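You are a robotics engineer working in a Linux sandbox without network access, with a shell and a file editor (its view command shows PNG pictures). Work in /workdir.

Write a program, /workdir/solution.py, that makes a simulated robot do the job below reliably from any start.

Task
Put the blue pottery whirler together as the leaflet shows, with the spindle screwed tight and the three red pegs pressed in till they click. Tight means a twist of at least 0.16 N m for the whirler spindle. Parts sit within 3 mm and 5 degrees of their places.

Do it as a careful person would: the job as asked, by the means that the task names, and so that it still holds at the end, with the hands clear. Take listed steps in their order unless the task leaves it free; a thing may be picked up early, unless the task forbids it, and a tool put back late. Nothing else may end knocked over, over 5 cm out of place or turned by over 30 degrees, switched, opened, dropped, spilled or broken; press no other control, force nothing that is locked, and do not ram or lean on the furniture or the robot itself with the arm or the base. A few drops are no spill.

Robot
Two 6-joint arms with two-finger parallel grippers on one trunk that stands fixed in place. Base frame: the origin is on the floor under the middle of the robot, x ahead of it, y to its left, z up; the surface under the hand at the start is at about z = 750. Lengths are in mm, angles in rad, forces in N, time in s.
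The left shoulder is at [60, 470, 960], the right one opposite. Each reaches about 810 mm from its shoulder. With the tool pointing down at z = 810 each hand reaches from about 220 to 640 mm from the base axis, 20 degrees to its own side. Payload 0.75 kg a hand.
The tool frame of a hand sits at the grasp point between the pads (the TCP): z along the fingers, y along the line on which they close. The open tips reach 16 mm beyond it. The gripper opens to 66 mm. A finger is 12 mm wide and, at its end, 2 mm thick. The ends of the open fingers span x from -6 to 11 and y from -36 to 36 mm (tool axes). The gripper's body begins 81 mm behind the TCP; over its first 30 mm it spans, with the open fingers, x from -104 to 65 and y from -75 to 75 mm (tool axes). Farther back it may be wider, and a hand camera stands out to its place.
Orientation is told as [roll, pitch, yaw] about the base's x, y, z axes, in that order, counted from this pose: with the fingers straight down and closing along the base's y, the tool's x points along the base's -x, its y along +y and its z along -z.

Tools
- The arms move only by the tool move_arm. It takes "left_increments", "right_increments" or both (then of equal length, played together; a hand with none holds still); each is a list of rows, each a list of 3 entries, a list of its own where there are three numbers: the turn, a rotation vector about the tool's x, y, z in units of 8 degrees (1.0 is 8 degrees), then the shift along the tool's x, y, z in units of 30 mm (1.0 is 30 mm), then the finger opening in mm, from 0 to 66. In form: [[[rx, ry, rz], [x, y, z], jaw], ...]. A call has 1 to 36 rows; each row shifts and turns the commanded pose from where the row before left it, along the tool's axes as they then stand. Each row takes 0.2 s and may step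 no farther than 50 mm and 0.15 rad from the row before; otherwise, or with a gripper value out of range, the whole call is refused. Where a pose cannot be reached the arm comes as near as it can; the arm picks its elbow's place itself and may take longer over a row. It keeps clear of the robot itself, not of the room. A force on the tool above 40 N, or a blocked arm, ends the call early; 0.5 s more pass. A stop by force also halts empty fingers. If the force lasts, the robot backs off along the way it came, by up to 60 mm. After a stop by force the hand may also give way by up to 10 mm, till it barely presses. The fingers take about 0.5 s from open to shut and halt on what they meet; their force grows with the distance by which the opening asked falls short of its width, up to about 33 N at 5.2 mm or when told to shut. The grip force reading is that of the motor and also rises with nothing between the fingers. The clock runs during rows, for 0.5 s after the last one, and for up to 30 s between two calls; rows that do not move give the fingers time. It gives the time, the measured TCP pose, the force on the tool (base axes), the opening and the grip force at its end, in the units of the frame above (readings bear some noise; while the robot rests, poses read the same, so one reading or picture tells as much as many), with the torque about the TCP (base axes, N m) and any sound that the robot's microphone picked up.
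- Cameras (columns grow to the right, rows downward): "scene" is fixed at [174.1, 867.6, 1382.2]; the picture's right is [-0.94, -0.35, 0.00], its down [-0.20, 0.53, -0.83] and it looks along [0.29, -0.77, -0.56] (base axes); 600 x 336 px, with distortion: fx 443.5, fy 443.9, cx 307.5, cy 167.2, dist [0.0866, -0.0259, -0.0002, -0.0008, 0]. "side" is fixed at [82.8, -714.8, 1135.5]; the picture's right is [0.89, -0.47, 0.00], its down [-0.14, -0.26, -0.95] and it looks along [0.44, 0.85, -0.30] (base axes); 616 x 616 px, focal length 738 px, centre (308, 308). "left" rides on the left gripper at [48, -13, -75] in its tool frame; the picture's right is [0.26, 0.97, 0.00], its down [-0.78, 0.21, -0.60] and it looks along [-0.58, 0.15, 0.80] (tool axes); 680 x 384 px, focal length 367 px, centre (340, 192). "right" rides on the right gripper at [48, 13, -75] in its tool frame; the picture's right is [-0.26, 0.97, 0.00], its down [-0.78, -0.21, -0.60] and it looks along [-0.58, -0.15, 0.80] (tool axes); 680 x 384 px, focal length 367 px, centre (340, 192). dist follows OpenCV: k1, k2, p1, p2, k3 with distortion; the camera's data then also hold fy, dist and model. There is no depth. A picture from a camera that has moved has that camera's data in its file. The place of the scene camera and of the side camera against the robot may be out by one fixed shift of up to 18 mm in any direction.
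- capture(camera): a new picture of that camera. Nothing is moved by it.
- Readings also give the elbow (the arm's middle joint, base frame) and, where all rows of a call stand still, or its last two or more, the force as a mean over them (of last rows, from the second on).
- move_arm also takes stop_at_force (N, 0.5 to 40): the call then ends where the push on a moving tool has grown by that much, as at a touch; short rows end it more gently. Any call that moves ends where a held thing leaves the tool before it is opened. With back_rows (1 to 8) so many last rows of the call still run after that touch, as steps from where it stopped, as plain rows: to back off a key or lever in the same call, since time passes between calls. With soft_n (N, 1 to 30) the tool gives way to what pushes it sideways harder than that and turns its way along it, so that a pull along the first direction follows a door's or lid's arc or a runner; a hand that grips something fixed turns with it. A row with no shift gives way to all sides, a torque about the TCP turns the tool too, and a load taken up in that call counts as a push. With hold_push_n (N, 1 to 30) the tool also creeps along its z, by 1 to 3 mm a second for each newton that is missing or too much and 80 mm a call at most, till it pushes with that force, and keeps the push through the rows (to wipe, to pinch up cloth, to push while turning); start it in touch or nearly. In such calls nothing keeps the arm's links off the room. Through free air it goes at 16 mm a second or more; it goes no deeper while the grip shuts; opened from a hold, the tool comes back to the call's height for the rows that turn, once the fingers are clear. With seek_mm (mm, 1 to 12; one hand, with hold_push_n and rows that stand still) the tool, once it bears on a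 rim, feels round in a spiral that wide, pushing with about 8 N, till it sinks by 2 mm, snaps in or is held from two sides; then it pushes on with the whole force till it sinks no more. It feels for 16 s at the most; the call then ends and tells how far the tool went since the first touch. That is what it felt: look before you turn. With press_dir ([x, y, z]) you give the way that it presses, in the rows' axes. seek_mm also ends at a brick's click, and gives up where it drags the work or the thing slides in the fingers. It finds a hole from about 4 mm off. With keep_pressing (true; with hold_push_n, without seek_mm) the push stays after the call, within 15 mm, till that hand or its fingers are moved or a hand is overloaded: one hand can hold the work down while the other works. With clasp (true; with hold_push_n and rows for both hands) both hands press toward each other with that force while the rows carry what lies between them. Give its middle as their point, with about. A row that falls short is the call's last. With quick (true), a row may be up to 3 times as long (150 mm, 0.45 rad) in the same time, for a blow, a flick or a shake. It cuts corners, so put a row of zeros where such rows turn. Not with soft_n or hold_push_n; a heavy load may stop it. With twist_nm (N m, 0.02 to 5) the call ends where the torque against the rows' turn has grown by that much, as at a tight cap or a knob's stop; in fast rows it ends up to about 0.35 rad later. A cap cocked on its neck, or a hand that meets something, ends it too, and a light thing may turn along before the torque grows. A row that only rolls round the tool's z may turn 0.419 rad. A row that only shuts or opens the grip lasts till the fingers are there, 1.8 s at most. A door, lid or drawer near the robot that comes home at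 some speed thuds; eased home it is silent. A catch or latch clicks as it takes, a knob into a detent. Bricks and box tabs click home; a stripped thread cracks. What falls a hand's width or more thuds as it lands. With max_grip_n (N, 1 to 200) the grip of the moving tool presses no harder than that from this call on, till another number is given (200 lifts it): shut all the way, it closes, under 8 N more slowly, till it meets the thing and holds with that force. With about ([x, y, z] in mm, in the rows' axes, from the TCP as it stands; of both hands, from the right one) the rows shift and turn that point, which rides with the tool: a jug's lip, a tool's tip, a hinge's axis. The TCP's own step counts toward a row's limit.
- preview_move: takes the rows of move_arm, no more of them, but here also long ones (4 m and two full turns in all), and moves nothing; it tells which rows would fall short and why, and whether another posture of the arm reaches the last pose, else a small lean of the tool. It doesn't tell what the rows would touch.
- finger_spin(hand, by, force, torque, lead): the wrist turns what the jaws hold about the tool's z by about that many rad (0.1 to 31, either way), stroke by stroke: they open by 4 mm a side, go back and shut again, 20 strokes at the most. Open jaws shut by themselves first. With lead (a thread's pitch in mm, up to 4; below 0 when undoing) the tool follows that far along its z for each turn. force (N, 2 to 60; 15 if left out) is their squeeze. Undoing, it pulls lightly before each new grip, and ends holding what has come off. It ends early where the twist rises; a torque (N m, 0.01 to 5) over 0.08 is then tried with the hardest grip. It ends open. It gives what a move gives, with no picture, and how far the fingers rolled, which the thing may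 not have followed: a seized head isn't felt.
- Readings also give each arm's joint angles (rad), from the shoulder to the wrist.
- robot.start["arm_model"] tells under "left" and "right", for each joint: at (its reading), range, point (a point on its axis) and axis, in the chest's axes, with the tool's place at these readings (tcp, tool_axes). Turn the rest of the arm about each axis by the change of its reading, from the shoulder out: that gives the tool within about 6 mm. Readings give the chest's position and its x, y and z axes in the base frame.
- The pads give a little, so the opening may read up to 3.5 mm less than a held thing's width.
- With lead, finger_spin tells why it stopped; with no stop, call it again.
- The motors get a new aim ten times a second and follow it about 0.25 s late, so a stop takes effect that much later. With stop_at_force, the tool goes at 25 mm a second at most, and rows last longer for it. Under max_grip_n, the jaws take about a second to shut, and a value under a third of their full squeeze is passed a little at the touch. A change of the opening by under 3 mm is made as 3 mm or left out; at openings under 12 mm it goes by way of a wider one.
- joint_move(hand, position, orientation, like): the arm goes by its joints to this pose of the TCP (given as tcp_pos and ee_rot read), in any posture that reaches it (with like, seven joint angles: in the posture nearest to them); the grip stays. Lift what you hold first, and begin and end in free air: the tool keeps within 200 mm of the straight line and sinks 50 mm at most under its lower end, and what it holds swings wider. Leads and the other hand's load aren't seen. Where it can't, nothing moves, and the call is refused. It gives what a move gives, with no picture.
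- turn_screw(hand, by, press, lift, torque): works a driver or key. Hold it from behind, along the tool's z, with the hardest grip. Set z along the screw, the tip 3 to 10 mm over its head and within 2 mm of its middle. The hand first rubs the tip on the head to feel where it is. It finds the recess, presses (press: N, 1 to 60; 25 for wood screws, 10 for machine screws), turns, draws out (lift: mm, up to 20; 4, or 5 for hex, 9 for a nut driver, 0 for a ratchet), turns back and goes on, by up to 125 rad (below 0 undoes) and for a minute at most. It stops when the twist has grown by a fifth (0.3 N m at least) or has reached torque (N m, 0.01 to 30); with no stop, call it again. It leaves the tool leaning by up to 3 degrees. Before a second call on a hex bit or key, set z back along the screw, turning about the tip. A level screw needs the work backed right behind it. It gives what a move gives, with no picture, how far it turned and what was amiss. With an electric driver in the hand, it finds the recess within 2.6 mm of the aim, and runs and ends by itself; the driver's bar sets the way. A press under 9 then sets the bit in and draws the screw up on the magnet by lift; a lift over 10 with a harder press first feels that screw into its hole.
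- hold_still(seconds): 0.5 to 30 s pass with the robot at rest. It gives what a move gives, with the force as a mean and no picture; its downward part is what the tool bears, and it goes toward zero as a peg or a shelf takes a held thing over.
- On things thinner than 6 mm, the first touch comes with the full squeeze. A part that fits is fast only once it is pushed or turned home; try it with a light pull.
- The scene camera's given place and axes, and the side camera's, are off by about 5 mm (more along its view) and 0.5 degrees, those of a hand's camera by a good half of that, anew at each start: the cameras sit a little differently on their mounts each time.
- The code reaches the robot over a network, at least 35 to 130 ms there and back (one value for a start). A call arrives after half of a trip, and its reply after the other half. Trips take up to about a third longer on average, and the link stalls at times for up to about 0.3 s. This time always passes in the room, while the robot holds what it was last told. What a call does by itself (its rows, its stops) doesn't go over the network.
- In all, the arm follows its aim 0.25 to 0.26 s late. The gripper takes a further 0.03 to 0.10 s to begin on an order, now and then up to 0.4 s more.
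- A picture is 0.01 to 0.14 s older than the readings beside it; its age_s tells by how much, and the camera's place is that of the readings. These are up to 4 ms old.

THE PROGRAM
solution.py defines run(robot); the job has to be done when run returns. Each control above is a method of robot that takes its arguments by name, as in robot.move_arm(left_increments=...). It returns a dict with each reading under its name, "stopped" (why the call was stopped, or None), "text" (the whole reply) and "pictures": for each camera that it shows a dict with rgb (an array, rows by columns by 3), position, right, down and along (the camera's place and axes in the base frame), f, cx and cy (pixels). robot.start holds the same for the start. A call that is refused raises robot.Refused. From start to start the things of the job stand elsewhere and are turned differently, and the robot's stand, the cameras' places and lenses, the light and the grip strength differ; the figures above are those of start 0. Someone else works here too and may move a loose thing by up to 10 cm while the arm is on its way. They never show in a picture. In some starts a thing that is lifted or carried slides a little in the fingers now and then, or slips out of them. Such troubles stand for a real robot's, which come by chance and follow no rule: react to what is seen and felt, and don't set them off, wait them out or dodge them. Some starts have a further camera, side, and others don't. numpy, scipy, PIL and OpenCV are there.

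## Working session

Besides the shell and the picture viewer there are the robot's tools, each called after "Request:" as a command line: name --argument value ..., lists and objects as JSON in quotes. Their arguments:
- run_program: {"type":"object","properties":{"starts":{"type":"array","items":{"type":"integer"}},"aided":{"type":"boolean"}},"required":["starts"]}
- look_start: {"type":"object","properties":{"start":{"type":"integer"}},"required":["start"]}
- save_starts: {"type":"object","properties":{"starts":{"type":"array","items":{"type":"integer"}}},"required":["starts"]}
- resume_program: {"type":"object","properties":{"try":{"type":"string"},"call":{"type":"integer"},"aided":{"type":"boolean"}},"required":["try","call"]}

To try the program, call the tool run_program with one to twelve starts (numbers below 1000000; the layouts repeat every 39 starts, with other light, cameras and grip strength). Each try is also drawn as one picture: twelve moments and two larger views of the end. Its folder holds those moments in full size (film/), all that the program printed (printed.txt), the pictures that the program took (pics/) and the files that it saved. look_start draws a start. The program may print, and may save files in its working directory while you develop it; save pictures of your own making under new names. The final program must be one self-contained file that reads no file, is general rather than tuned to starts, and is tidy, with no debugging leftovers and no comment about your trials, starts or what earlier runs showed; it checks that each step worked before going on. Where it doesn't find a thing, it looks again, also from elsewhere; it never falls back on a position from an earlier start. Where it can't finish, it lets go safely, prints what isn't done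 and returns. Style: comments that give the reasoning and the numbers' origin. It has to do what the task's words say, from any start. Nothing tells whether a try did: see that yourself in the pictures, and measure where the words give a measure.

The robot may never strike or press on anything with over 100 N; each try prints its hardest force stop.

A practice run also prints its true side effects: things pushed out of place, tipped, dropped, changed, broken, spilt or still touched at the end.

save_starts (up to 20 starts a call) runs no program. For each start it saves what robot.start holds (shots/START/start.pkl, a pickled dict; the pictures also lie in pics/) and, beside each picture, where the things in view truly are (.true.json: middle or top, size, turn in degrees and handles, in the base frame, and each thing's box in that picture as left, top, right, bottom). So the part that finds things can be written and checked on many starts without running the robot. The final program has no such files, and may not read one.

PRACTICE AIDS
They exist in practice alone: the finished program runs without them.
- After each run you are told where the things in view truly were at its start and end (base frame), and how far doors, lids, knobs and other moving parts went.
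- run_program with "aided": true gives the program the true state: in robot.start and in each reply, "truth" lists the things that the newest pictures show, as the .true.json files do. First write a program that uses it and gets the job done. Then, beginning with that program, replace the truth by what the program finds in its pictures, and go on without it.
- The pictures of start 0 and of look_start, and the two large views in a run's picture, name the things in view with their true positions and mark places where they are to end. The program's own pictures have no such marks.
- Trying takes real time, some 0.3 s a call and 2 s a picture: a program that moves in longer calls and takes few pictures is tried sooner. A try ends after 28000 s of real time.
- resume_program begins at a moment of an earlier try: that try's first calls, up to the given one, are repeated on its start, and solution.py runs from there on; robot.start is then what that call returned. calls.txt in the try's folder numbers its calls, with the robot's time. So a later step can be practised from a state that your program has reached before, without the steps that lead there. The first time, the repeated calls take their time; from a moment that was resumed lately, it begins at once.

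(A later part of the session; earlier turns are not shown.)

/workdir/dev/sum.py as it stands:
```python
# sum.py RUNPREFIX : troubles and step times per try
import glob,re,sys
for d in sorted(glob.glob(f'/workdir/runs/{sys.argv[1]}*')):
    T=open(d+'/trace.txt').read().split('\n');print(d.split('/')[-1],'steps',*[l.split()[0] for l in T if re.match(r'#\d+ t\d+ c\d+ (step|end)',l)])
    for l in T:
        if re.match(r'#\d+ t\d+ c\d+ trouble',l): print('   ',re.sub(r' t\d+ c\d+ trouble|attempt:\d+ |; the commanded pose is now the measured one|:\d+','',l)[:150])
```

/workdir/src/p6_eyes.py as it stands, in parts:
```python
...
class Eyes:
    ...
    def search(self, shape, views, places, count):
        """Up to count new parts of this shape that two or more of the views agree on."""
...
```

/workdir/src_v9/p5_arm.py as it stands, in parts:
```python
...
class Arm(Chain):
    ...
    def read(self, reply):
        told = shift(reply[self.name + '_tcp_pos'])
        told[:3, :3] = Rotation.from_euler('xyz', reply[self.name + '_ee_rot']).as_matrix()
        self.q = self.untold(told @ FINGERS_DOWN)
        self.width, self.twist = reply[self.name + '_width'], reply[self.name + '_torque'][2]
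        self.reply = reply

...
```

```bash
cd /workdir && python3 dev/sum.py 065; sed -n '/ things /,/^#11[0-9] /p' runs/065_start415/trace.txt | grep -v "search 0\.[3-6]" | cut -c1-250 | head -36; echo; sed -n '/ things /,/^#11[0-9] /p' runs/065_start417/trace.txt | grep -v "search 0\.[3-5]" | cut -c1-250 | head -50
```

```text
065_start414 steps #45 #172 #204 #235 #263 #308 #351 #383 #416 #420
065_start415 steps #48 #195 #225 #260 #291 #319 #360 #393 #453 #457
    #62 the spindle does not lie in the fingers as it should mount_spindle stand_spindle insert see_load
    #85 the spindle is not where it was mount_spindle stand_spindle fetch take grasp
065_start416 steps #45 #206 #234 #259 #309 #333 #365 #398 #462 #466
    #92 stopped in row 4 (right hand): the held thing left the tool mount_spindle stand_spindle fetch take line go
    #272 stopped in row 1 (right hand): the held thing left the tool slip_on insert travel go
    #412 the peg is not between the fingers press_in fetch take grasp
065_start417 steps #46 #187 #218 #247 #276 #326 #356 #396 #426 #430
    #49 the spindle is not where it was mount_spindle stand_spindle fetch take grasp
    #59 the spindle is not where it was mount_spindle stand_spindle fetch take grasp
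#48 t140 c47 things <foot [462.75 115.89 750.  ] z[0. 0. 1.]> <leaflet [683.08 191.85 755.79] z[ 0.5  -0.02  0.87]> <head [490.24 297.01 750.  ] z[0. 0. 1.]> <peg [582.24  16.22 758.  ] z[-0.96 -0.28  0.  ]> <peg [279.21   7.49 758.  ] z[-0.27 -0.96 
#48 t140 c47 step <<run_path>.Job object at 0x7f2cd16d2660>
#48 t140 c51 plan <spindle [ 633.25 -115.01  763.3 ] z[-0.61  0.78 -0.14]> 6.36 right H(w35 jaw61 h-20 tilt-60 c2.8) P[0. 0. 0.]z[0. 0. 1.] None
#51 t180 c51 whirler <foot [462.75 115.89 750.  ] z[0. 0. 1.]> [foot [462.43 114.96 750.34] z[-0. -0.  1.] m0.97 v0.89 t0.98]
#53 t186 c51 before <spindle [ 633.25 -115.01  763.3 ] z[-0.61  0.78 -0.14]> [spindle [ 633.2  -115.21  761.99] z[-0.59  0.79 -0.16] m0.77 v0.79 t0.75]
#59 t192 c51 at [0.9  0.15 1.19] [-9.4 -8.1  1.8]
#60 t194 c51 gripped 34.30 [ 0.89 -0.    0.24] [-8.6 -8.1  1.4]
#61 t195 c51 lifted 32.50 [ 4.9  3.3 -7.2] [-0.32 19.94 17.07  7.75  0.49  0.56]
#62 t195 c52 load <spindle [19.15 -0.    1.43] z[ 0.87  0.   -0.5 ]> P[19.15  0.    1.43]z[ 0.87 -0.   -0.5 ] [spindle [ 623.33 -129.06  801.21] z[-0.93  0.28 -0.22] m0.15 v0.60 t0.24]
#62 t195 c52 trouble the spindle does not lie in the fingers as it should attempt:2405 mount_spindle:2269 stand_spindle:2167 insert:1964 see_load:1736
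#68 t209 c52 lower [-0.77 -0.06 10.4 ] [ -6.7 -11.5   2.4] 29.90 right
#69 t210 c52 lower [-0.65  2.99  7.9 ] [-7.2 -9.2  4.6] 29.90 right
#70 t211 c52 lower [-0.21  3.58  6.94] [-0.2  2.2  6. ] 29.90 right
#71 t212 c53 lower [-0.07  3.26  6.53] [-5.4 -7.   6.6] 29.90 right
#72 t213 c53 lower [0.23 5.   5.25] [ -6.2 -10.2   6.9] 29.90 right
#73 t214 c53 lower [0.13 4.64 4.13] [3.5 8.  4.1] 29.90 right
#74 t214 c53 lower [0.42 3.77 3.06] [1.9 5.5 3.3] 29.90 right
#75 t215 c53 lower [0.23 3.68 3.06] [1.2 4.3 3.8] 29.90 right
#76 t216 c53 lower [0.15 3.72 2.95] [1.1 3.5 5.1] 29.90 right
#77 t217 c53 lower [0.11 3.6  2.77] [-2.7 -2.2  7.2] 29.90 right
#78 t218 c53 released [ 0.25 -3.86 -8.99]
#80 t221 c56 plan <spindle [335.76 106.05 765.3 ] z[-0.   -0.99 -0.14]> 2.53 left H(w16 jaw32 h4 tilt66 c0.0) P[0. 0. 0.]z[0. 0. 1.] None
#83 t234 c56 whirler <foot [462.43 114.96 750.34] z[0. 0. 1.]> [foot [462.93 116.19 750.36] z[0. 0. 1.] m0.86 v0.92 t0.84]
#85 t240 c56 before <spindle [335.76 106.05 765.3 ] z[-0.   -0.99 -0.14]> [spindle [333.96 113.54 765.08] z[-0.19 -0.97 -0.15] m0.20 v0.71 t0.50]
#85 t240 c56 trouble the spindle is not where it was attempt:2405 mount_spindle:2269 stand_spindle:2166 fetch:1950 take:1700 grasp:1676
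#91 t246 c59 search 0.75 [spindle [323.   104.51 762.29] z[-0.8  -0.59 -0.14] m0.72 v1.00 t0.81] 2 True [spindle [322.97 104.13 761.94] z[-0.79 -0.59 -0.14] m0.73 v1.00 t0.64]
#91 t246 c59 search 0.75 [spindle [322.02 105.63 761.75] z[-0.81 -0.57 -0.14] m0.69 v1.00 t0.91] 2 True [spindle [321.93 105.4  761.52] z[-0.81 -0.58 -0.14] m0.71 v1.00 t0.82]
#91 t246 c62 plan <spindle [323.   104.51 763.3 ] z[-0.8  -0.59 -0.14]> 3.25 left H(w16 jaw32 h4 tilt-66 c0.6) P[0. 0. 0.]z[0. 0. 1.] None
#93 t255 c63 whirler <foot [462.93 116.19 750.36] z[0. 0. 1.]> [foot [463.26 115.49 750.13] z[0. 0. 1.] m0.95 v1.00 t0.96]
#95 t259 c63 before <spindle [323.   104.51 763.3 ] z[-0.8  -0.59 -0.14]> [spindle [322.77 103.46 762.32] z[-0.79 -0.59 -0.14] m0.89 v1.00 t0.97]
#99 t264 c63 at [ 0.04 -0.69  1.21] [ 1.1 -5.2 -2. ]
#100 t265 c63 gripped 15.10 [ 0.34 -1.61  0.72] [ 1.  -0.3  0.2]
#101 t267 c63 lifted 15.10 [-0.5 -0.3 -6.7] [-2.32 21.63 10.37  3.47 -2.92  0.67]
#102 t267 c63 load <spindle [-0.91  0.   12.04] z[ 0.91  0.   -0.41]> P[-1.23 -0.17 12.4 ]z[ 0.92  0.   -0.39] [spindle [321.   106.69 813.73] z[-0.8  -0.58 -0.16] m0.83 v0.52 t0.97]
#105 t279 c63 hover [-1.02  0.32 -2.71]
#106 t279 c64 load <spindle [-1.23 -0.17 12.4 ] z[ 0.92  0.   -0.39]> P[-1.22 -0.19 12.35]z[ 0.92  0.   -0.39] [spindle [462.19 116.34 836.37] z[-0.01 -0.    1.  ] m0.89 v0.52 t0.63]

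#46 t152 c46 things <foot [464.55 211.96 750.  ] z[0. 0. 1.]> <leaflet [674.   205.13 755.81] z[ 0.5  -0.04  0.87]> <head [525.26 409.55 750.  ] z[0. 0. 1.]> <peg [611.5  137.91 758.  ] z[ 0.62 -0.79  0.  ]> <peg [365.81  98.86 758.  ] z[-1.    0.03 
#46 t152 c46 step <<run_path>.Job object at 0x7f83753aa660>
#46 t152 c50 plan <spindle [513.45 -90.1  763.3 ] z[ 0.36  0.92 -0.14]> 8.65 right H(w16 jaw32 h24 tilt-132 c0.4) P[0. 0. 0.]z[0. 0. 1.] P[472.9   32.76 780.73]z[ 0.    0.99 -0.14]
#49 t190 c50 before <spindle [513.45 -90.1  763.3 ] z[ 0.36  0.92 -0.14]> [spindle [514.71 -90.59 760.32] z[ 0.42  0.9  -0.1 ] m0.45 v1.00 t0.92]
#49 t190 c50 trouble the spindle is not where it was attempt:2405 mount_spindle:2269 stand_spindle:2166 fetch:1950 take:1700 grasp:1676
#56 t203 c52 search 0.77 [spindle [513.28 -89.94 761.74] z[ 0.38  0.91 -0.15] m0.67 v0.91 t0.87] 2 True [spindle [512.9  -91.03 761.68] z[ 0.35  0.93 -0.13] m0.77 v0.84 t0.73]
#56 t203 c53 search 0.60 [spindle [510.49 -82.57 770.12] z[-0.15 -0.96  0.25] m0.37 v0.83 t0.77] 2 True [spindle [510.37 -79.48 770.11] z[-0.16 -0.95  0.26] m0.43 v0.66 t0.86]
#56 t203 c58 plan <spindle [513.28 -89.94 763.3 ] z[ 0.38  0.92 -0.14]> 7.70 right H(w35 jaw47 h-20 tilt-118 c1.0) P[0. 0. 0.]z[0. 0. 1.] P[472.9   32.76 780.73]z[ 0.    0.99 -0.14]
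#59 t219 c58 before <spindle [513.28 -89.94 763.3 ] z[ 0.38  0.92 -0.14]> [spindle [515.38 -89.99 762.87] z[ 0.44  0.9  -0.07] m0.47 v0.78 t0.68]
#59 t219 c58 trouble the spindle is not where it was attempt:2405 mount_spindle:2269 stand_spindle:2166 fetch:1950 take:1700 grasp:1676
#65 t227 c61 search 0.77 [spindle [513.54 -90.45 760.61] z[ 0.37  0.92 -0.15] m0.72 v1.00 t0.98] 2 True [spindle [512.79 -89.91 759.41] z[ 0.4   0.91 -0.12] m0.81 v1.00 t0.97]
#65 t227 c61 search 0.61 [spindle [514.88 -85.13 763.14] z[-0.22 -0.97 -0.11] m0.41 v1.00 t0.92] 2 True [spindle [514.15 -86.79 763.24] z[-0.17 -0.98 -0.05] m0.36 v1.00 t0.87]
#65 t227 c61 search 0.61 [spindle [514.88 -85.13 763.14] z[-0.22 -0.97 -0.11] m0.41 v1.00 t0.92] 2 True [spindle [514.15 -86.79 763.24] z[-0.17 -0.98 -0.05] m0.36 v1.00 t0.87]
#65 t227 c62 search 0.76 [spindle [513.54 -90.45 760.61] z[ 0.37  0.92 -0.15] m0.72 v1.00 t0.98] 2 True [spindle [512.79 -89.91 759.41] z[ 0.4   0.91 -0.12] m0.81 v1.00 t0.97]
#65 t227 c66 plan <spindle [513.54 -90.45 763.3 ] z[ 0.37  0.92 -0.14]> 7.82 right H(w35 jaw47 h-20 tilt118 c1.0) P[0. 0. 0.]z[0. 0. 1.] P[472.9   32.76 780.73]z[ 0.    0.99 -0.14]
#67 t242 c66 before <spindle [513.54 -90.45 763.3 ] z[ 0.37  0.92 -0.14]> [spindle [513.41 -91.22 761.82] z[ 0.38  0.92 -0.13] m0.61 v1.00 t0.97]
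#75 t249 c66 at [-0.2   1.25 -0.53] [-0.7  0.3  1.1]
#76 t251 c66 gripped 33.80 [-0.52  1.02 -0.6 ] [4.7 4.  2.3]
#77 t253 c66 lifted 33.80 [ 0.6  0.  -6.3] [ 0.9  24.42 13.05  0.17 -2.01 -1.29]
#80 t257 c66 lower [1.53 0.51 4.97] [ 9.   8.2 -2.3] 33.80 right
#81 t258 c66 lower [ 1.54  0.13 -0.36] [0.9 1.8 2.4] 33.80 right
#82 t259 c66 released [-1.15 -1.05 -2.1 ]
#84 t262 c70 plan <spindle [474.44  32.89 780.73] z[ 0.    0.99 -0.14]> 2.32 left H(w16 jaw32 h4 tilt-50 c0.0) P[0. 0. 0.]z[0. 0. 1.] None
#87 t276 c70 whirler <foot [464.55 211.96 750.  ] z[0. 0. 1.]> [foot [464.03 211.74 750.29] z[-0.  0.  1.] m0.91 v0.93 t0.98]
#89 t282 c70 before <spindle [474.44  32.89 780.73] z[ 0.    0.99 -0.14]> [spindle [474.    34.53 780.09] z[ 0.01  0.99 -0.15] m0.82 v1.00 t0.85]
#95 t288 c70 at [ 0.52 -0.32  1.  ] [ 3.9 -2.2 -1.4]
#96 t290 c70 gripped 15.20 [ 0.29 -0.21  0.77] [-2.1  2.1  1.7]
#97 t291 c70 lifted 15.20 [ 2.8 -2.2 -6.9] [-2.05 22.39  4.77 -4.    0.18  0.98]
#98 t291 c71 load <spindle [-1.18  0.   13.74] z[ 0.77 -0.   -0.64]> P[-2.01  0.42 15.91]z[ 0.77  0.   -0.63] [spindle [470.55  35.48 820.48] z[ 0.    0.99 -0.15] m0.72 v0.45 t0.97]
#102 t302 c71 hover [-0.12 -0.5  -1.14]
#103 t302 c71 load <spindle [-2.01  0.42 15.91] z[ 0.77  0.   -0.63]> P[-2.25  0.34 16.36]z[ 0.78  0.01 -0.63] [spindle [463.92 211.71 838.01] z[0.01 0.01 1.  ] m0.80 v0.45 t0.97]
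#103 t302 c71 group [-0.11 -0.03  0.22 -0.08 -0.05  0.  ] 0.96 0.27
#104 t304 c71 hover [-0.01 -0.09  0.04]
#105 t305 c71 dip [-1.2   0.56  0.87] [ 0. -0.] [-1.9  2.7  1.1] 15.20
#106 t305 c71 dip [-0.42  0.06 -1.84] [ 0. -0.] [-3.3  4.8  0.3] 15.20
#107 t306 c71 dip [-0.32 -0.3  -4.26] [ 0. -0.] [-3.9  5.8  0.3] 15.20
#108 t307 c71 dip [-0.42 -0.13 -4.77] [ 0. -0.] [-5.9  7.3  2.2] 15.20
#108 t307 c71 inserted 2.00 [-0.42 -0.13 -4.77]
#109 t309 c71 released [-0.1  0.1  0.2]
#113 t314 c71 whirler <foot [464.03 211.74 750.29] z[0. 0. 1.]> [foot [463.52 212.37 750.28] z[0.   0.01 1.  ] m0.91 v0.61 t0.91]
```

```bash
cd /workdir && python3 - <<'EOF'
import glob,re,collections
for f in sorted(glob.glob('/workdir/runs/0[2-6]*/trace.txt')):
    L=open(f).read().split('\n')
    for i,l in enumerate(L):
        m=re.search(r' plan <(\w+).*> ([\d.]+) (left|right) H\((w\d+ jaw(\d+)[^)]*)\) P\S+ \S+ \S+ \S+ \S+ (\S+)',l)
        if m and m.group(1) in('spindle','peg') and int(m.group(5)) not in (30,32,47,54 if m.group(1)=='peg' else 0):
            nxt=[]
            for x in L[i+1:i+16]:
                if ' plan ' in x: break
                if ' gripped ' in x or ' lifted ' in x: nxt.append(x.split()[4])
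                if ' load ' in x: nxt.append(re.search(r' m\d\.\d+',x).group(0))
                if ' trouble ' in x: nxt.append(x.split('trouble')[1][:45]);break
            if nxt: print(f[14:-10],m.group(1),m.group(2),m.group(3),m.group(4),'rest' if m.group(6)!='None' else '',nxt)
EOF
```

```text
021_start13 peg 17.84 right w16 jaw37 h5 tilt-120 c0.9 rest ['14.50', '14.30']
021_start13 peg 4.16 left w16 jaw44 h5 tilt-46 c1.8  ['14.30', '14.30', ' m0.88', ' m0.83']
021_start24 peg 4.46 left w16 jaw44 h5 tilt60 c1.8  ['14.60', '14.60', ' m0.26', ' the peg does not lie in the fingers as it sh']
022_start47 spindle 4.30 right w16 jaw39 h4 tilt-60 c0.9  ['14.80', '14.80', ' m0.71', ' m0.56']
022_start48 spindle 6.08 right w35 jaw54 h-20 tilt60 c1.9  ['31.60', '31.30', ' stopped in row 4 (right hand): the held thin']
022_start48 peg 4.32 right w16 jaw44 h5 tilt-46 c1.8  ['14.60', '14.60', ' m0.89', ' m0.92']
022_start48 peg 4.09 left w16 jaw44 h5 tilt-46 c1.8  ['0.00', ' the fingers missed the peg attempt:2122 pres']
022_start71 peg 4.37 left w16 jaw44 h5 tilt-46 c1.8  ['14.40', '14.40', ' m0.89', ' m0.89']
032_start48 spindle 7.58 right w35 jaw54 h-20 tilt-60 c1.9  ['31.50', '31.30', ' m0.43', ' the spindle does not lie in the fingers as i']
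032_start48 peg 5.19 right w16 jaw44 h5 tilt60 c1.8  ['14.60', '14.50', ' m0.84', ' m0.83']
033_start0 peg 3.83 left w16 jaw44 h5 tilt-46 c1.8  ['14.20', '14.20', ' m0.94', ' m0.94']
033_start10 peg 7.26 left w16 jaw37 h5 tilt-120 c0.9 rest ['14.50', '14.50']
033_start12 peg 3.66 left w16 jaw37 h5 tilt-60 c0.9  ['14.40', '14.40', ' m0.75', ' m0.73']
033_start4 peg 5.98 left w16 jaw37 h5 tilt75 c0.9 rest ['0.00', ' the peg is not between the fingers attempt:2']
034_start10 peg 7.22 left w16 jaw37 h5 tilt-120 c0.9 rest ['14.50', '14.50']
034_start4 peg 5.98 left w16 jaw37 h5 tilt75 c0.9 rest ['14.30', '14.30']
036_start14 peg 3.86 right w16 jaw37 h5 tilt60 c0.9  ['14.60', '14.60', ' m0.80', ' m0.80']
036_start15 peg 4.24 left w16 jaw44 h5 tilt-46 c1.8  ['14.30', '14.30', ' m0.94', ' m0.94']
036_start8 peg 3.74 left w16 jaw44 h5 tilt-46 c1.8  ['14.80', '14.80', ' m0.94', ' m0.89']
036_start9 spindle 7.58 right w35 jaw54 h-20 tilt-60 c1.9  ['32.20', '30.40', ' m0.87', ' no way to put the spindle down attempt:2279 ']
036_start9 peg 5.11 right w16 jaw44 h5 tilt60 c1.8  ['14.70', '14.70', ' m0.79', ' m0.74']
037_start16 peg 3.00 left w16 jaw37 h5 tilt46 c0.9  ['14.50', '14.50', ' m0.81', ' m0.76']
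037_start17 peg 4.30 right w16 jaw44 h5 tilt60 c1.8  ['14.30', '14.30', ' m0.80', ' m0.79']
037_start17 peg 4.00 left w16 jaw44 h5 tilt60 c1.8  ['14.60', '14.60', ' m0.91', ' m0.90']
037_start18 peg 3.66 right w16 jaw37 h5 tilt46 c0.9  ['14.50', '14.50', ' m0.79', ' m0.79']
037_start18 peg 3.18 left w16 jaw37 h5 tilt46 c0.9  ['14.50', '14.50', ' m0.79', ' m0.75']
038_start20 peg 6.83 left w16 jaw37 h5 tilt105 c0.9 rest ['14.40', '14.40']
038_start21 peg 3.39 left w16 jaw37 h5 tilt-60 c0.9  ['14.60', '14.60', ' m0.68', ' m0.68']
038_start23 spindle 5.32 left w16 jaw39 h4 tilt-60 c0.9  ['15.00', '15.00', ' m0.81', ' m0.79']
039_start24 peg 4.32 left w16 jaw44 h5 tilt60 c1.8  ['14.30', '14.30', ' m0.76', ' m0.76']
039_start25 spindle 6.29 right w35 jaw61 h-20 tilt-60 c2.8  ['35.10', '32.10', ' m0.24', ' the spindle does not lie in the fingers as i']
039_start25 peg 9.85 right w16 jaw44 h5 tilt-46 c1.8 rest ['14.40', '14.40']
039_start26 peg 3.76 right w16 jaw37 h5 tilt60 c0.9  ['14.30', '14.30', ' m0.74', ' m0.70']
040_start31 peg 3.98 left w16 jaw44 h5 tilt-46 c1.8  ['14.50', '14.50', ' m0.94', ' m0.90']
041_start32 peg 3.61 left w16 jaw44 h5 tilt-46 c1.8  ['14.40', '14.40', ' stopped in row 4 (left hand): the held thing']
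041_start35 spindle 10.37 right w35 jaw61 h-20 tilt120 c2.8 rest [' the spindle is not where it was attempt:2305']
041_start35 spindle 10.02 right w35 jaw61 h-20 tilt-120 c2.8 rest [' the spindle is not where it was attempt:2305']
042_start36 spindle 8.45 left w35 jaw54 h-20 tilt90 c1.9 rest ['33.40', '32.80']
042_start37 peg 3.45 left w16 jaw37 h5 tilt-46 c0.9  [' the fingers are held up on their way to the ']
042_start37 peg 3.29 right w16 jaw37 h5 tilt-46 c0.9  ['14.40', '14.40', ' m0.94', ' m0.94']
042_start37 peg 4.42 left w16 jaw44 h5 tilt60 c1.8  ['14.40', '14.40', ' m0.90', ' m0.90']
042_start38 spindle 12.35 right w35 jaw54 h-20 tilt-134 c1.9 rest ['30.30', '30.00']
042_start7 peg 6.11 left w16 jaw37 h5 tilt-105 c0.9 rest ['14.50', '14.50']
043_start138 peg 3.72 right w16 jaw37 h5 tilt46 c0.9  ['14.30', '14.30', ' m0.80', ' m0.78']
043_start138 peg 3.38 left w16 jaw37 h5 tilt-60 c0.9  ['14.30', '14.30', ' m0.73', ' m0.69']
048_start130 peg 6.64 left w16 jaw37 h5 tilt120 c0.9 rest [' the peg is not where it was attempt:2350 rea']
048_start130 peg 10.13 left w16 jaw44 h5 tilt120 c1.8 rest ['14.60', '14.60']
051_start169 peg 6.64 left w16 jaw37 h5 tilt-120 c0.9 rest ['14.70', '14.70']
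051_start226 peg 4.03 left w16 jaw44 h5 tilt46 c1.8  ['14.60', '14.60', ' m0.81', ' m0.88']
052_start222 spindle 3.57 left w16 jaw39 h4 tilt46 c0.9  ['14.70', '14.70', ' m0.69', ' m0.73']
052_start233 spindle 12.48 right w35 jaw54 h-20 tilt-134 c1.9 rest [' the fingers are held up on their way to the ']
052_start233 spindle 12.54 right w35 jaw54 h-20 tilt134 c1.9 rest ['30.60', '29.60']
052_start233 peg 4.11 right w16 jaw37 h5 tilt60 c0.9  ['14.60', '14.60', ' m0.76', ' m0.72']
058_start345 peg 4.19 left w16 jaw44 h5 tilt-46 c1.8  ['14.60', '14.60', ' m0.94', ' m0.94']
058_start367 peg 3.13 left w16 jaw37 h5 tilt46 c0.9  ['14.40', '14.40', ' m0.67', ' m0.79']
059_start349 peg 3.14 left w16 jaw37 h5 tilt-46 c0.9  ['14.40', '14.40', ' m0.94', ' m0.93']
059_start349 peg 4.37 left w16 jaw44 h5 tilt-60 c1.8  ['14.40', '14.40', ' m0.78', ' m0.78']
059_start386 peg 7.27 left w16 jaw37 h5 tilt-120 c0.9 rest ['14.60', '14.60']
060_start390 peg 3.93 left w16 jaw44 h5 tilt-46 c1.8  ['14.50', '14.50', ' m0.93', ' m0.93']
061_start403 peg 3.88 left w16 jaw44 h5 tilt-46 c1.8  ['14.60', '14.60', ' m0.94', ' m0.94']
061_start404 peg 3.86 right w16 jaw37 h5 tilt60 c0.9  ['14.50', '14.50', ' m0.79', ' m0.79']
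061_start405 peg 4.05 left w16 jaw44 h5 tilt46 c1.8  ['14.50', '14.50', ' m0.80', ' m0.80']
062_start406 peg 3.30 left w16 jaw37 h5 tilt-46 c0.9  ['14.50', '14.50', ' m0.94', ' m0.94']
062_start407 peg 4.58 right w16 jaw44 h5 tilt60 c1.8  ['14.30', '14.30', ' m0.79', ' m0.76']
062_start407 peg 3.95 left w16 jaw44 h5 tilt60 c1.8  ['14.40', '14.40', ' m0.77', ' m0.74']
062_start408 peg 3.90 right w16 jaw44 h5 tilt-46 c1.8  ['14.30', '14.30', ' m0.82', ' m0.94']
062_start408 peg 3.22 left w16 jaw37 h5 tilt-46 c0.9  ['14.30', '14.30', ' m0.95', ' m0.95']
064_start411 peg 3.78 right w16 jaw37 h5 tilt46 c0.9  ['14.40', '14.40', ' m0.79', ' m0.78']
064_start411 peg 3.40 left w16 jaw37 h5 tilt-60 c0.9  ['14.40', '14.40', ' m0.66', ' m0.69']
064_start413 spindle 5.75 left w35 jaw61 h-20 tilt-46 c2.8  ['36.60', '36.60', ' m0.25', ' the spindle does not lie in the fingers as i']
065_start414 peg 4.32 left w16 jaw44 h5 tilt-60 c1.8  ['14.50', '14.50', ' m0.76', ' m0.80']
065_start415 spindle 6.36 right w35 jaw61 h-20 tilt-60 c2.8  ['34.30', '32.50', ' m0.15', ' the spindle does not lie in the fingers as i']
065_start415 peg 9.30 right w16 jaw44 h5 tilt-46 c1.8 rest ['14.30', '14.60']
065_start416 peg 3.72 right w16 jaw37 h5 tilt-60 c0.9  ['14.80', '14.70', ' m0.70', ' m0.71']
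```

```bash
cd /workdir && ./build.sh && python3 dev/unused.py; wc -l solution.py; grep -n "TRACE\|trace" solution.py | head; cat build.sh; cat dev/sum.py
```

```text
attr set()
long []
2423 129445
2422 solution.py
#!/bin/bash
# build.sh experiment.py -> solution.py with tracing ; build.sh -> final
cd /workdir
if [ -n "$1" ]; then cat src/p?_*.py dev/trace.py $1 > solution.py; else cat src/p?_*.py | grep -v '^ *TRACE(' > solution.py; fi
python3 -m py_compile solution.py
# sum.py RUNPREFIX : troubles and step times per try
import glob,re,sys
for d in sorted(glob.glob(f'/workdir/runs/{sys.argv[1]}*')):
    T=open(d+'/trace.txt').read().split('\n');print(d.split('/')[-1],'steps',*[l.split()[0] for l in T if re.match(r'#\d+ t\d+ c\d+ (step|end)',l)])
    for l in T:
        if re.match(r'#\d+ t\d+ c\d+ trouble',l): print('   ',re.sub(r' t\d+ c\d+ trouble|attempt:\d+ |; the commanded pose is now the measured one|:\d+','',l)[:150])
```

Request:
run_program --starts '[418,419,420,421]'

```text
start 418: the program ran to its end; ended at 982 s after 454 calls; force stops 0; side effects: none; picture: runs/066_start418/film.png
truly, at the start (base frame, mm): bearing washer middle [314.0, -169.0, 779.0], turned 93.0 degrees; ball ring middle [389.0, -165.0, 780.0], turned 93.0 degrees; bearing washer middle [464.0, -161.0, 779.0], turned 93.0 degrees; spoked whirler head middle [459.0, 277.0, 770.0], turned -66.0 degrees; whirler spindle middle [258.0, -124.0, 771.0], turned 98.0 degrees; centring peg middle [427.0, -229.0, 758.0], turned 178.0 degrees; centring peg middle [570.0, -133.0, 758.0], turned -110.0 degrees; centring peg middle [300.0, -23.0, 758.0], turned 177.0 degrees; cast whirler foot middle [410.0, 65.0, 771.0], turned -90.0 degrees; whirler parts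 board middle [402.0, -134.0, 765.0], turned -87.0 degrees; leaflet middle [720.0, 85.0, 883.0], turned -90.0 degrees
truly, at the end (base frame, mm): bearing washer middle [408.0, 65.0, 826.0], turned -120.0 degrees; ball ring middle [408.0, 65.0, 819.0], turned -107.0 degrees; bearing washer middle [408.0, 65.0, 811.0], turned -142.0 degrees; spoked whirler head middle [408.0, 64.0, 850.0], turned 54.0 degrees; whirler spindle middle [408.0, 64.0, 821.0], turned 107.0 degrees; centring peg middle [402.0, 9.0, 880.0], turned 176.0 degrees; centring peg middle [362.0, 97.0, 880.0], turned 52.0 degrees; centring peg middle [459.0, 87.0, 880.0], turned 42.0 degrees
Done: spindle screwed tight
Done: first washer
Done: ball ring
Done: second washer
Done: head
Done: first peg
Done: second peg
Done: third peg

start 419: the program ran to its end; ended at 922 s after 434 calls; force stops 0; side effects: none; picture: runs/066_start419/film.png
truly, at the start (base frame, mm): bearing washer middle [362.0, -171.0, 779.0], turned 91.0 degrees; ball ring middle [437.0, -169.0, 780.0], turned 91.0 degrees; bearing washer middle [512.0, -168.0, 779.0], turned 91.0 degrees; spoked whirler head middle [383.0, 268.0, 770.0], turned -154.0 degrees; whirler spindle middle [560.0, -51.0, 763.0], turned -103.0 degrees; centring peg middle [285.0, 56.0, 758.0], turned -40.0 degrees; centring peg middle [615.0, -105.0, 758.0], turned 134.0 degrees; centring peg middle [592.0, 8.0, 758.0], turned -120.0 degrees; cast whirler foot middle [460.0, 65.0, 771.0], turned -90.0 degrees; whirler parts board middle [451.0, -139.0, 765.0], turned -89.0 degrees; leaflet middle [759.0, 69.0, 883.0], turned -87.0 degrees
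truly, at the end (base frame, mm): bearing washer middle [429.0, 89.0, 826.0], turned -26.0 degrees; ball ring middle [429.0, 90.0, 819.0], turned 0.0 degrees; bearing washer middle [429.0, 90.0, 811.0], turned 31.0 degrees; spoked whirler head middle [429.0, 89.0, 850.0], turned -70.0 degrees; whirler spindle middle [429.0, 90.0, 821.0], turned 139.0 degrees; centring peg middle [418.0, 35.0, 880.0], turned -166.0 degrees; centring peg middle [386.0, 125.0, 880.0], turned -148.0 degrees; centring peg middle [481.0, 108.0, 880.0], turned -125.0 degrees
Done: spindle screwed tight
Done: first washer
Done: ball ring
Done: second washer
Done: head
Done: first peg
Done: second peg
Done: third peg

start 420: the program ran to its end; ended at 958 s after 429 calls; force stops 0; side effects: none; picture: runs/066_start420/film.png
truly, at the start (base frame, mm): bearing washer middle [310.0, -129.0, 779.0], turned 92.0 degrees; ball ring middle [385.0, -126.0, 780.0], turned 92.0 degrees; bearing washer middle [460.0, -123.0, 779.0], turned 92.0 degrees; spoked whirler head middle [371.0, 257.0, 770.0], turned -82.0 degrees; whirler spindle middle [443.0, -216.0, 763.0], turned -108.0 degrees; centring peg middle [231.0, -207.0, 758.0], turned 11.0 degrees; centring peg middle [611.0, -187.0, 758.0], turned -6.0 degrees; centring peg middle [255.0, 127.0, 758.0], turned 77.0 degrees; cast whirler foot middle [410.0, 65.0, 771.0], turned -90.0 degrees; whirler parts board middle [399.0, -95.0, 765.0], turned -88.0 degrees; leaflet middle [701.0, 117.0, 883.0], turned -91.0 degrees
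truly, at the end (base frame, mm): bearing washer middle [407.0, 66.0, 826.0], turned -53.0 degrees; ball ring middle [408.0, 66.0, 819.0], turned -120.0 degrees; bearing washer middle [408.0, 66.0, 811.0], turned 131.0 degrees; spoked whirler head middle [407.0, 66.0, 850.0], turned -173.0 degrees; whirler spindle middle [407.0, 66.0, 821.0], turned 60.0 degrees; centring peg middle [357.0, 88.0, 880.0], turned -150.0 degrees; centring peg middle [452.0, 99.0, 880.0], turned -143.0 degrees; centring peg middle [414.0, 10.0, 880.0], turned 11.0 degrees
Done: spindle screwed tight
Done: first washer
Trouble: the ball ring is not where it was
Done: ball ring
Done: second washer
Done: head
Done: first peg
Done: second peg
Done: third peg

start 421: the program ran to its end; ended at 876 s after 426 calls; force stops 0; side effects: none; picture: runs/066_start421/film.png
truly, at the start (base frame, mm): bearing washer middle [403.0, -147.0, 779.0], turned 88.0 degrees; ball ring middle [478.0, -150.0, 780.0], turned 88.0 degrees; bearing washer middle [553.0, -153.0, 779.0], turned 88.0 degrees; spoked whirler head middle [440.0, 311.0, 770.0], turned -172.0 degrees; whirler spindle middle [599.0, 8.0, 763.0], turned 39.0 degrees; centring peg middle [300.0, 157.0, 758.0], turned -146.0 degrees; centring peg middle [315.0, 82.0, 758.0], turned 71.0 degrees; centring peg middle [336.0, -17.0, 758.0], turned -12.0 degrees; cast whirler foot middle [460.0, 115.0, 771.0], turned -90.0 degrees; whirler parts board middle [495.0, -121.0, 765.0], turned -92.0 degrees
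truly, at the end (base frame, mm): bearing washer middle [457.0, 116.0, 826.0], turned -11.0 degrees; ball ring middle [458.0, 116.0, 819.0], turned 21.0 degrees; bearing washer middle [458.0, 116.0, 811.0], turned 43.0 degrees; spoked whirler head middle [457.0, 116.0, 850.0], turned 167.0 degrees; whirler spindle middle [458.0, 116.0, 821.0], turned 89.0 degrees; centring peg middle [510.0, 133.0, 880.0], turned 52.0 degrees; centring peg middle [445.0, 62.0, 880.0], turned -157.0 degrees; centring peg middle [416.0, 153.0, 880.0], turned -125.0 degrees
Done: spindle screwed tight
Done: first washer
Done: ball ring
Done: second washer
Done: head
Done: first peg
Done: second peg
Done: third peg
```

View /workdir/runs/066_start419/film.png

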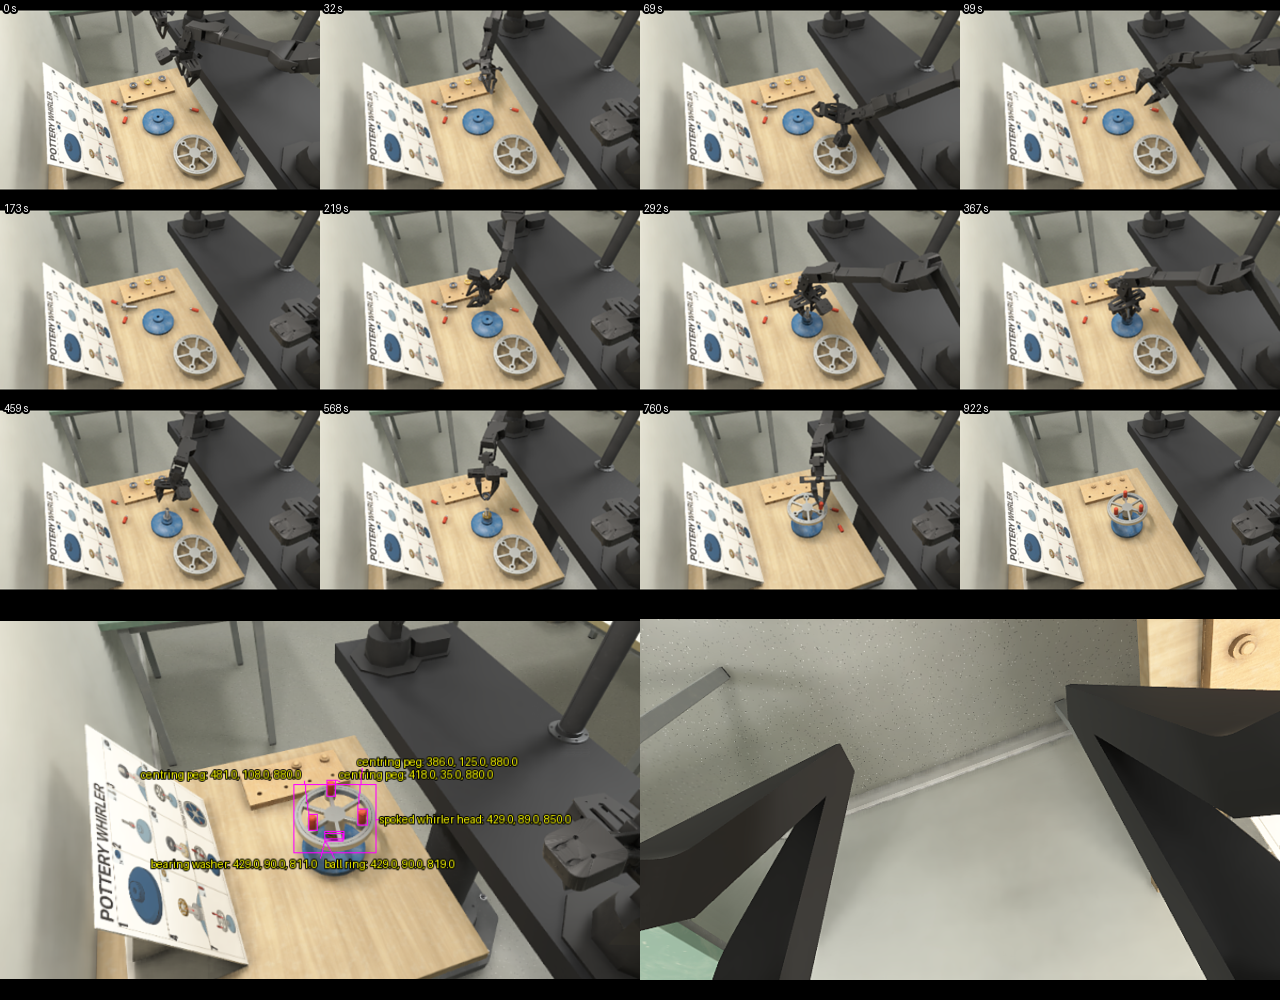

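Request:
run_program --starts '[422,423,424,425]'

```text
start 422: the program ran to its end; ended at 1031 s after 486 calls; force stops 0; side effects: none; picture: runs/067_start422/film.png
truly, at the start (base frame, mm): bearing washer middle [356.0, -221.0, 779.0], turned 89.0 degrees; ball ring middle [431.0, -223.0, 780.0], turned 89.0 degrees; bearing washer middle [506.0, -225.0, 779.0], turned 89.0 degrees; spoked whirler head middle [547.0, 211.0, 770.0], turned -36.0 degrees; whirler spindle middle [371.0, -48.0, 763.0], turned -52.0 degrees; centring peg middle [530.0, -294.0, 758.0], turned 101.0 degrees; centring peg middle [436.0, -297.0, 758.0], turned 152.0 degrees; centring peg middle [377.0, 64.0, 758.0], turned -167.0 degrees; cast whirler foot middle [510.0, 15.0, 771.0], turned -90.0 degrees; whirler parts board middle [446.0, -194.0, 765.0], turned -91.0 degrees; leaflet middle [783.0, -67.0, 883.0], turned -93.0 degrees
truly, at the end (base frame, mm): bearing washer middle [431.0, 79.0, 811.0], turned -112.0 degrees; ball ring middle [431.0, 79.0, 819.0], turned -104.0 degrees; bearing washer middle [431.0, 79.0, 826.0], turned -140.0 degrees; spoked whirler head middle [430.0, 79.0, 850.0], turned -46.0 degrees; whirler spindle middle [431.0, 79.0, 821.0], turned 123.0 degrees; centring peg middle [377.0, 95.0, 880.0], turned 59.0 degrees; centring peg middle [471.0, 118.0, 880.0], turned -150.0 degrees; centring peg middle [443.0, 26.0, 880.0], turned 132.0 degrees
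Trouble: the spindle has slipped
Done: spindle screwed tight
Done: first washer
Done: ball ring
Done: second washer
Done: head
Done: first peg
Done: second peg
Done: third peg

start 423: the program ran to its end; ended at 795 s after 401 calls; force stops 0; side effects: none; picture: runs/067_start423/film.png
truly, at the start (base frame, mm): bearing washer middle [360.0, -115.0, 779.0], turned 90.0 degrees; ball ring middle [435.0, -115.0, 780.0], turned 90.0 degrees; bearing washer middle [510.0, -115.0, 779.0], turned 90.0 degrees; spoked whirler head middle [446.0, 295.0, 770.0], turned 90.0 degrees; whirler spindle middle [430.0, -201.0, 763.0], turned 69.0 degrees; centring peg middle [586.0, 63.0, 758.0], turned -68.0 degrees; centring peg middle [401.0, 9.0, 758.0], turned -20.0 degrees; centring peg middle [328.0, 163.0, 758.0], turned 12.0 degrees; cast whirler foot middle [460.0, 115.0, 771.0], turned -90.0 degrees; whirler parts board middle [450.0, -85.0, 765.0], turned -90.0 degrees
truly, at the end (base frame, mm): bearing washer middle [457.0, 116.0, 826.0], turned 114.0 degrees; ball ring middle [458.0, 117.0, 819.0], turned -162.0 degrees; bearing washer middle [458.0, 117.0, 811.0], turned 174.0 degrees; spoked whirler head middle [457.0, 117.0, 850.0], turned 83.0 degrees; whirler spindle middle [458.0, 117.0, 821.0], turned 119.0 degrees; centring peg middle [491.0, 161.0, 880.0], turned -115.0 degrees; centring peg middle [402.0, 124.0, 880.0], turned -101.0 degrees; centring peg middle [479.0, 66.0, 880.0], turned -159.0 degrees
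Done: spindle screwed tight
Done: first washer
Done: ball ring
Done: second washer
Done: head
Done: first peg
Done: second peg
Done: third peg

start 424: the program ran to its end; ended at 795 s after 385 calls; force stops 0; side effects: none; picture: runs/067_start424/film.png
truly, at the start (base frame, mm): bearing washer middle [355.0, -91.0, 779.0], turned 96.0 degrees; ball ring middle [429.0, -83.0, 780.0], turned 96.0 degrees; bearing washer middle [504.0, -76.0, 779.0], turned 96.0 degrees; spoked whirler head middle [504.0, 358.0, 770.0], turned 62.0 degrees; whirler spindle middle [579.0, 151.0, 763.0], turned -23.0 degrees; centring peg middle [347.0, 145.0, 758.0], turned -18.0 degrees; centring peg middle [347.0, 88.0, 758.0], turned -29.0 degrees; centring peg middle [346.0, 302.0, 758.0], turned 1.0 degrees; whirler parts board middle [441.0, -52.0, 765.0], turned -84.0 degrees; cast whirler foot middle [460.0, 165.0, 771.0], turned -90.0 degrees
truly, at the end (base frame, mm): bearing washer middle [458.0, 165.0, 826.0], turned 127.0 degrees; ball ring middle [458.0, 165.0, 819.0], turned 128.0 degrees; bearing washer middle [458.0, 165.0, 811.0], turned -158.0 degrees; spoked whirler head middle [457.0, 165.0, 850.0], turned -37.0 degrees; whirler spindle middle [458.0, 165.0, 821.0], turned 34.0 degrees; centring peg middle [479.0, 114.0, 880.0], turned -139.0 degrees; centring peg middle [402.0, 172.0, 880.0], turned -134.0 degrees; centring peg middle [490.0, 209.0, 880.0], turned 64.0 degrees
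Done: spindle screwed tight
Done: first washer
Done: ball ring
Done: second washer
Done: head
Done: first peg
Done: second peg
Done: third peg

start 425: the program ran to its end; ended at 387 s after 228 calls; force stops 0; side effects: bw spindle on the floor; picture: runs/067_start425/film.png
truly, at the start (base frame, mm): bearing washer middle [391.0, -147.0, 779.0], turned 95.0 degrees; ball ring middle [465.0, -141.0, 780.0], turned 95.0 degrees; bearing washer middle [540.0, -135.0, 779.0], turned 95.0 degrees; spoked whirler head middle [430.0, 314.0, 770.0], turned 95.0 degrees; whirler spindle middle [616.0, -121.0, 771.0], turned -15.0 degrees; centring peg middle [615.0, 82.0, 758.0], turned -165.0 degrees; centring peg middle [341.0, 138.0, 758.0], turned 116.0 degrees; centring peg middle [587.0, 29.0, 758.0], turned 100.0 degrees; cast whirler foot middle [460.0, 115.0, 771.0], turned -90.0 degrees; whirler parts board middle [478.0, -110.0, 765.0], turned -85.0 degrees
truly, at the end (base frame, mm): bearing washer middle [389.0, -147.0, 779.0], turned 94.0 degrees; ball ring middle [464.0, -141.0, 780.0], turned 94.0 degrees; bearing washer middle [539.0, -135.0, 779.0], turned 94.0 degrees; spoked whirler head middle [430.0, 314.0, 770.0], turned 95.0 degrees; whirler spindle middle [310.0, -753.0, 13.0], turned -49.0 degrees; centring peg middle [615.0, 82.0, 758.0], turned -165.0 degrees; centring peg middle [341.0, 138.0, 758.0], turned 116.0 degrees; centring peg middle [587.0, 29.0, 758.0], turned 100.0 degrees
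Trouble: no way to put the spindle down
Trouble: no place to lay the spindle down
Trouble: no place to lay the spindle down
Trouble: no place to lay the spindle down
Trouble: no place to lay the spindle down
Trouble: no place to lay the spindle down
Trouble: no place to lay the spindle down
Trouble: no place to lay the spindle down
Trouble: no place to lay the spindle down
Trouble: no place to lay the spindle down
Trouble: no place to lay the spindle down
Trouble: no place to lay the spindle down
Giving up: the trouble does not end. Not done: spindle screwed tight, first washer, ball ring, second washer, head, first peg, second peg, third peg.
Trouble: no place to lay the spindle down
```

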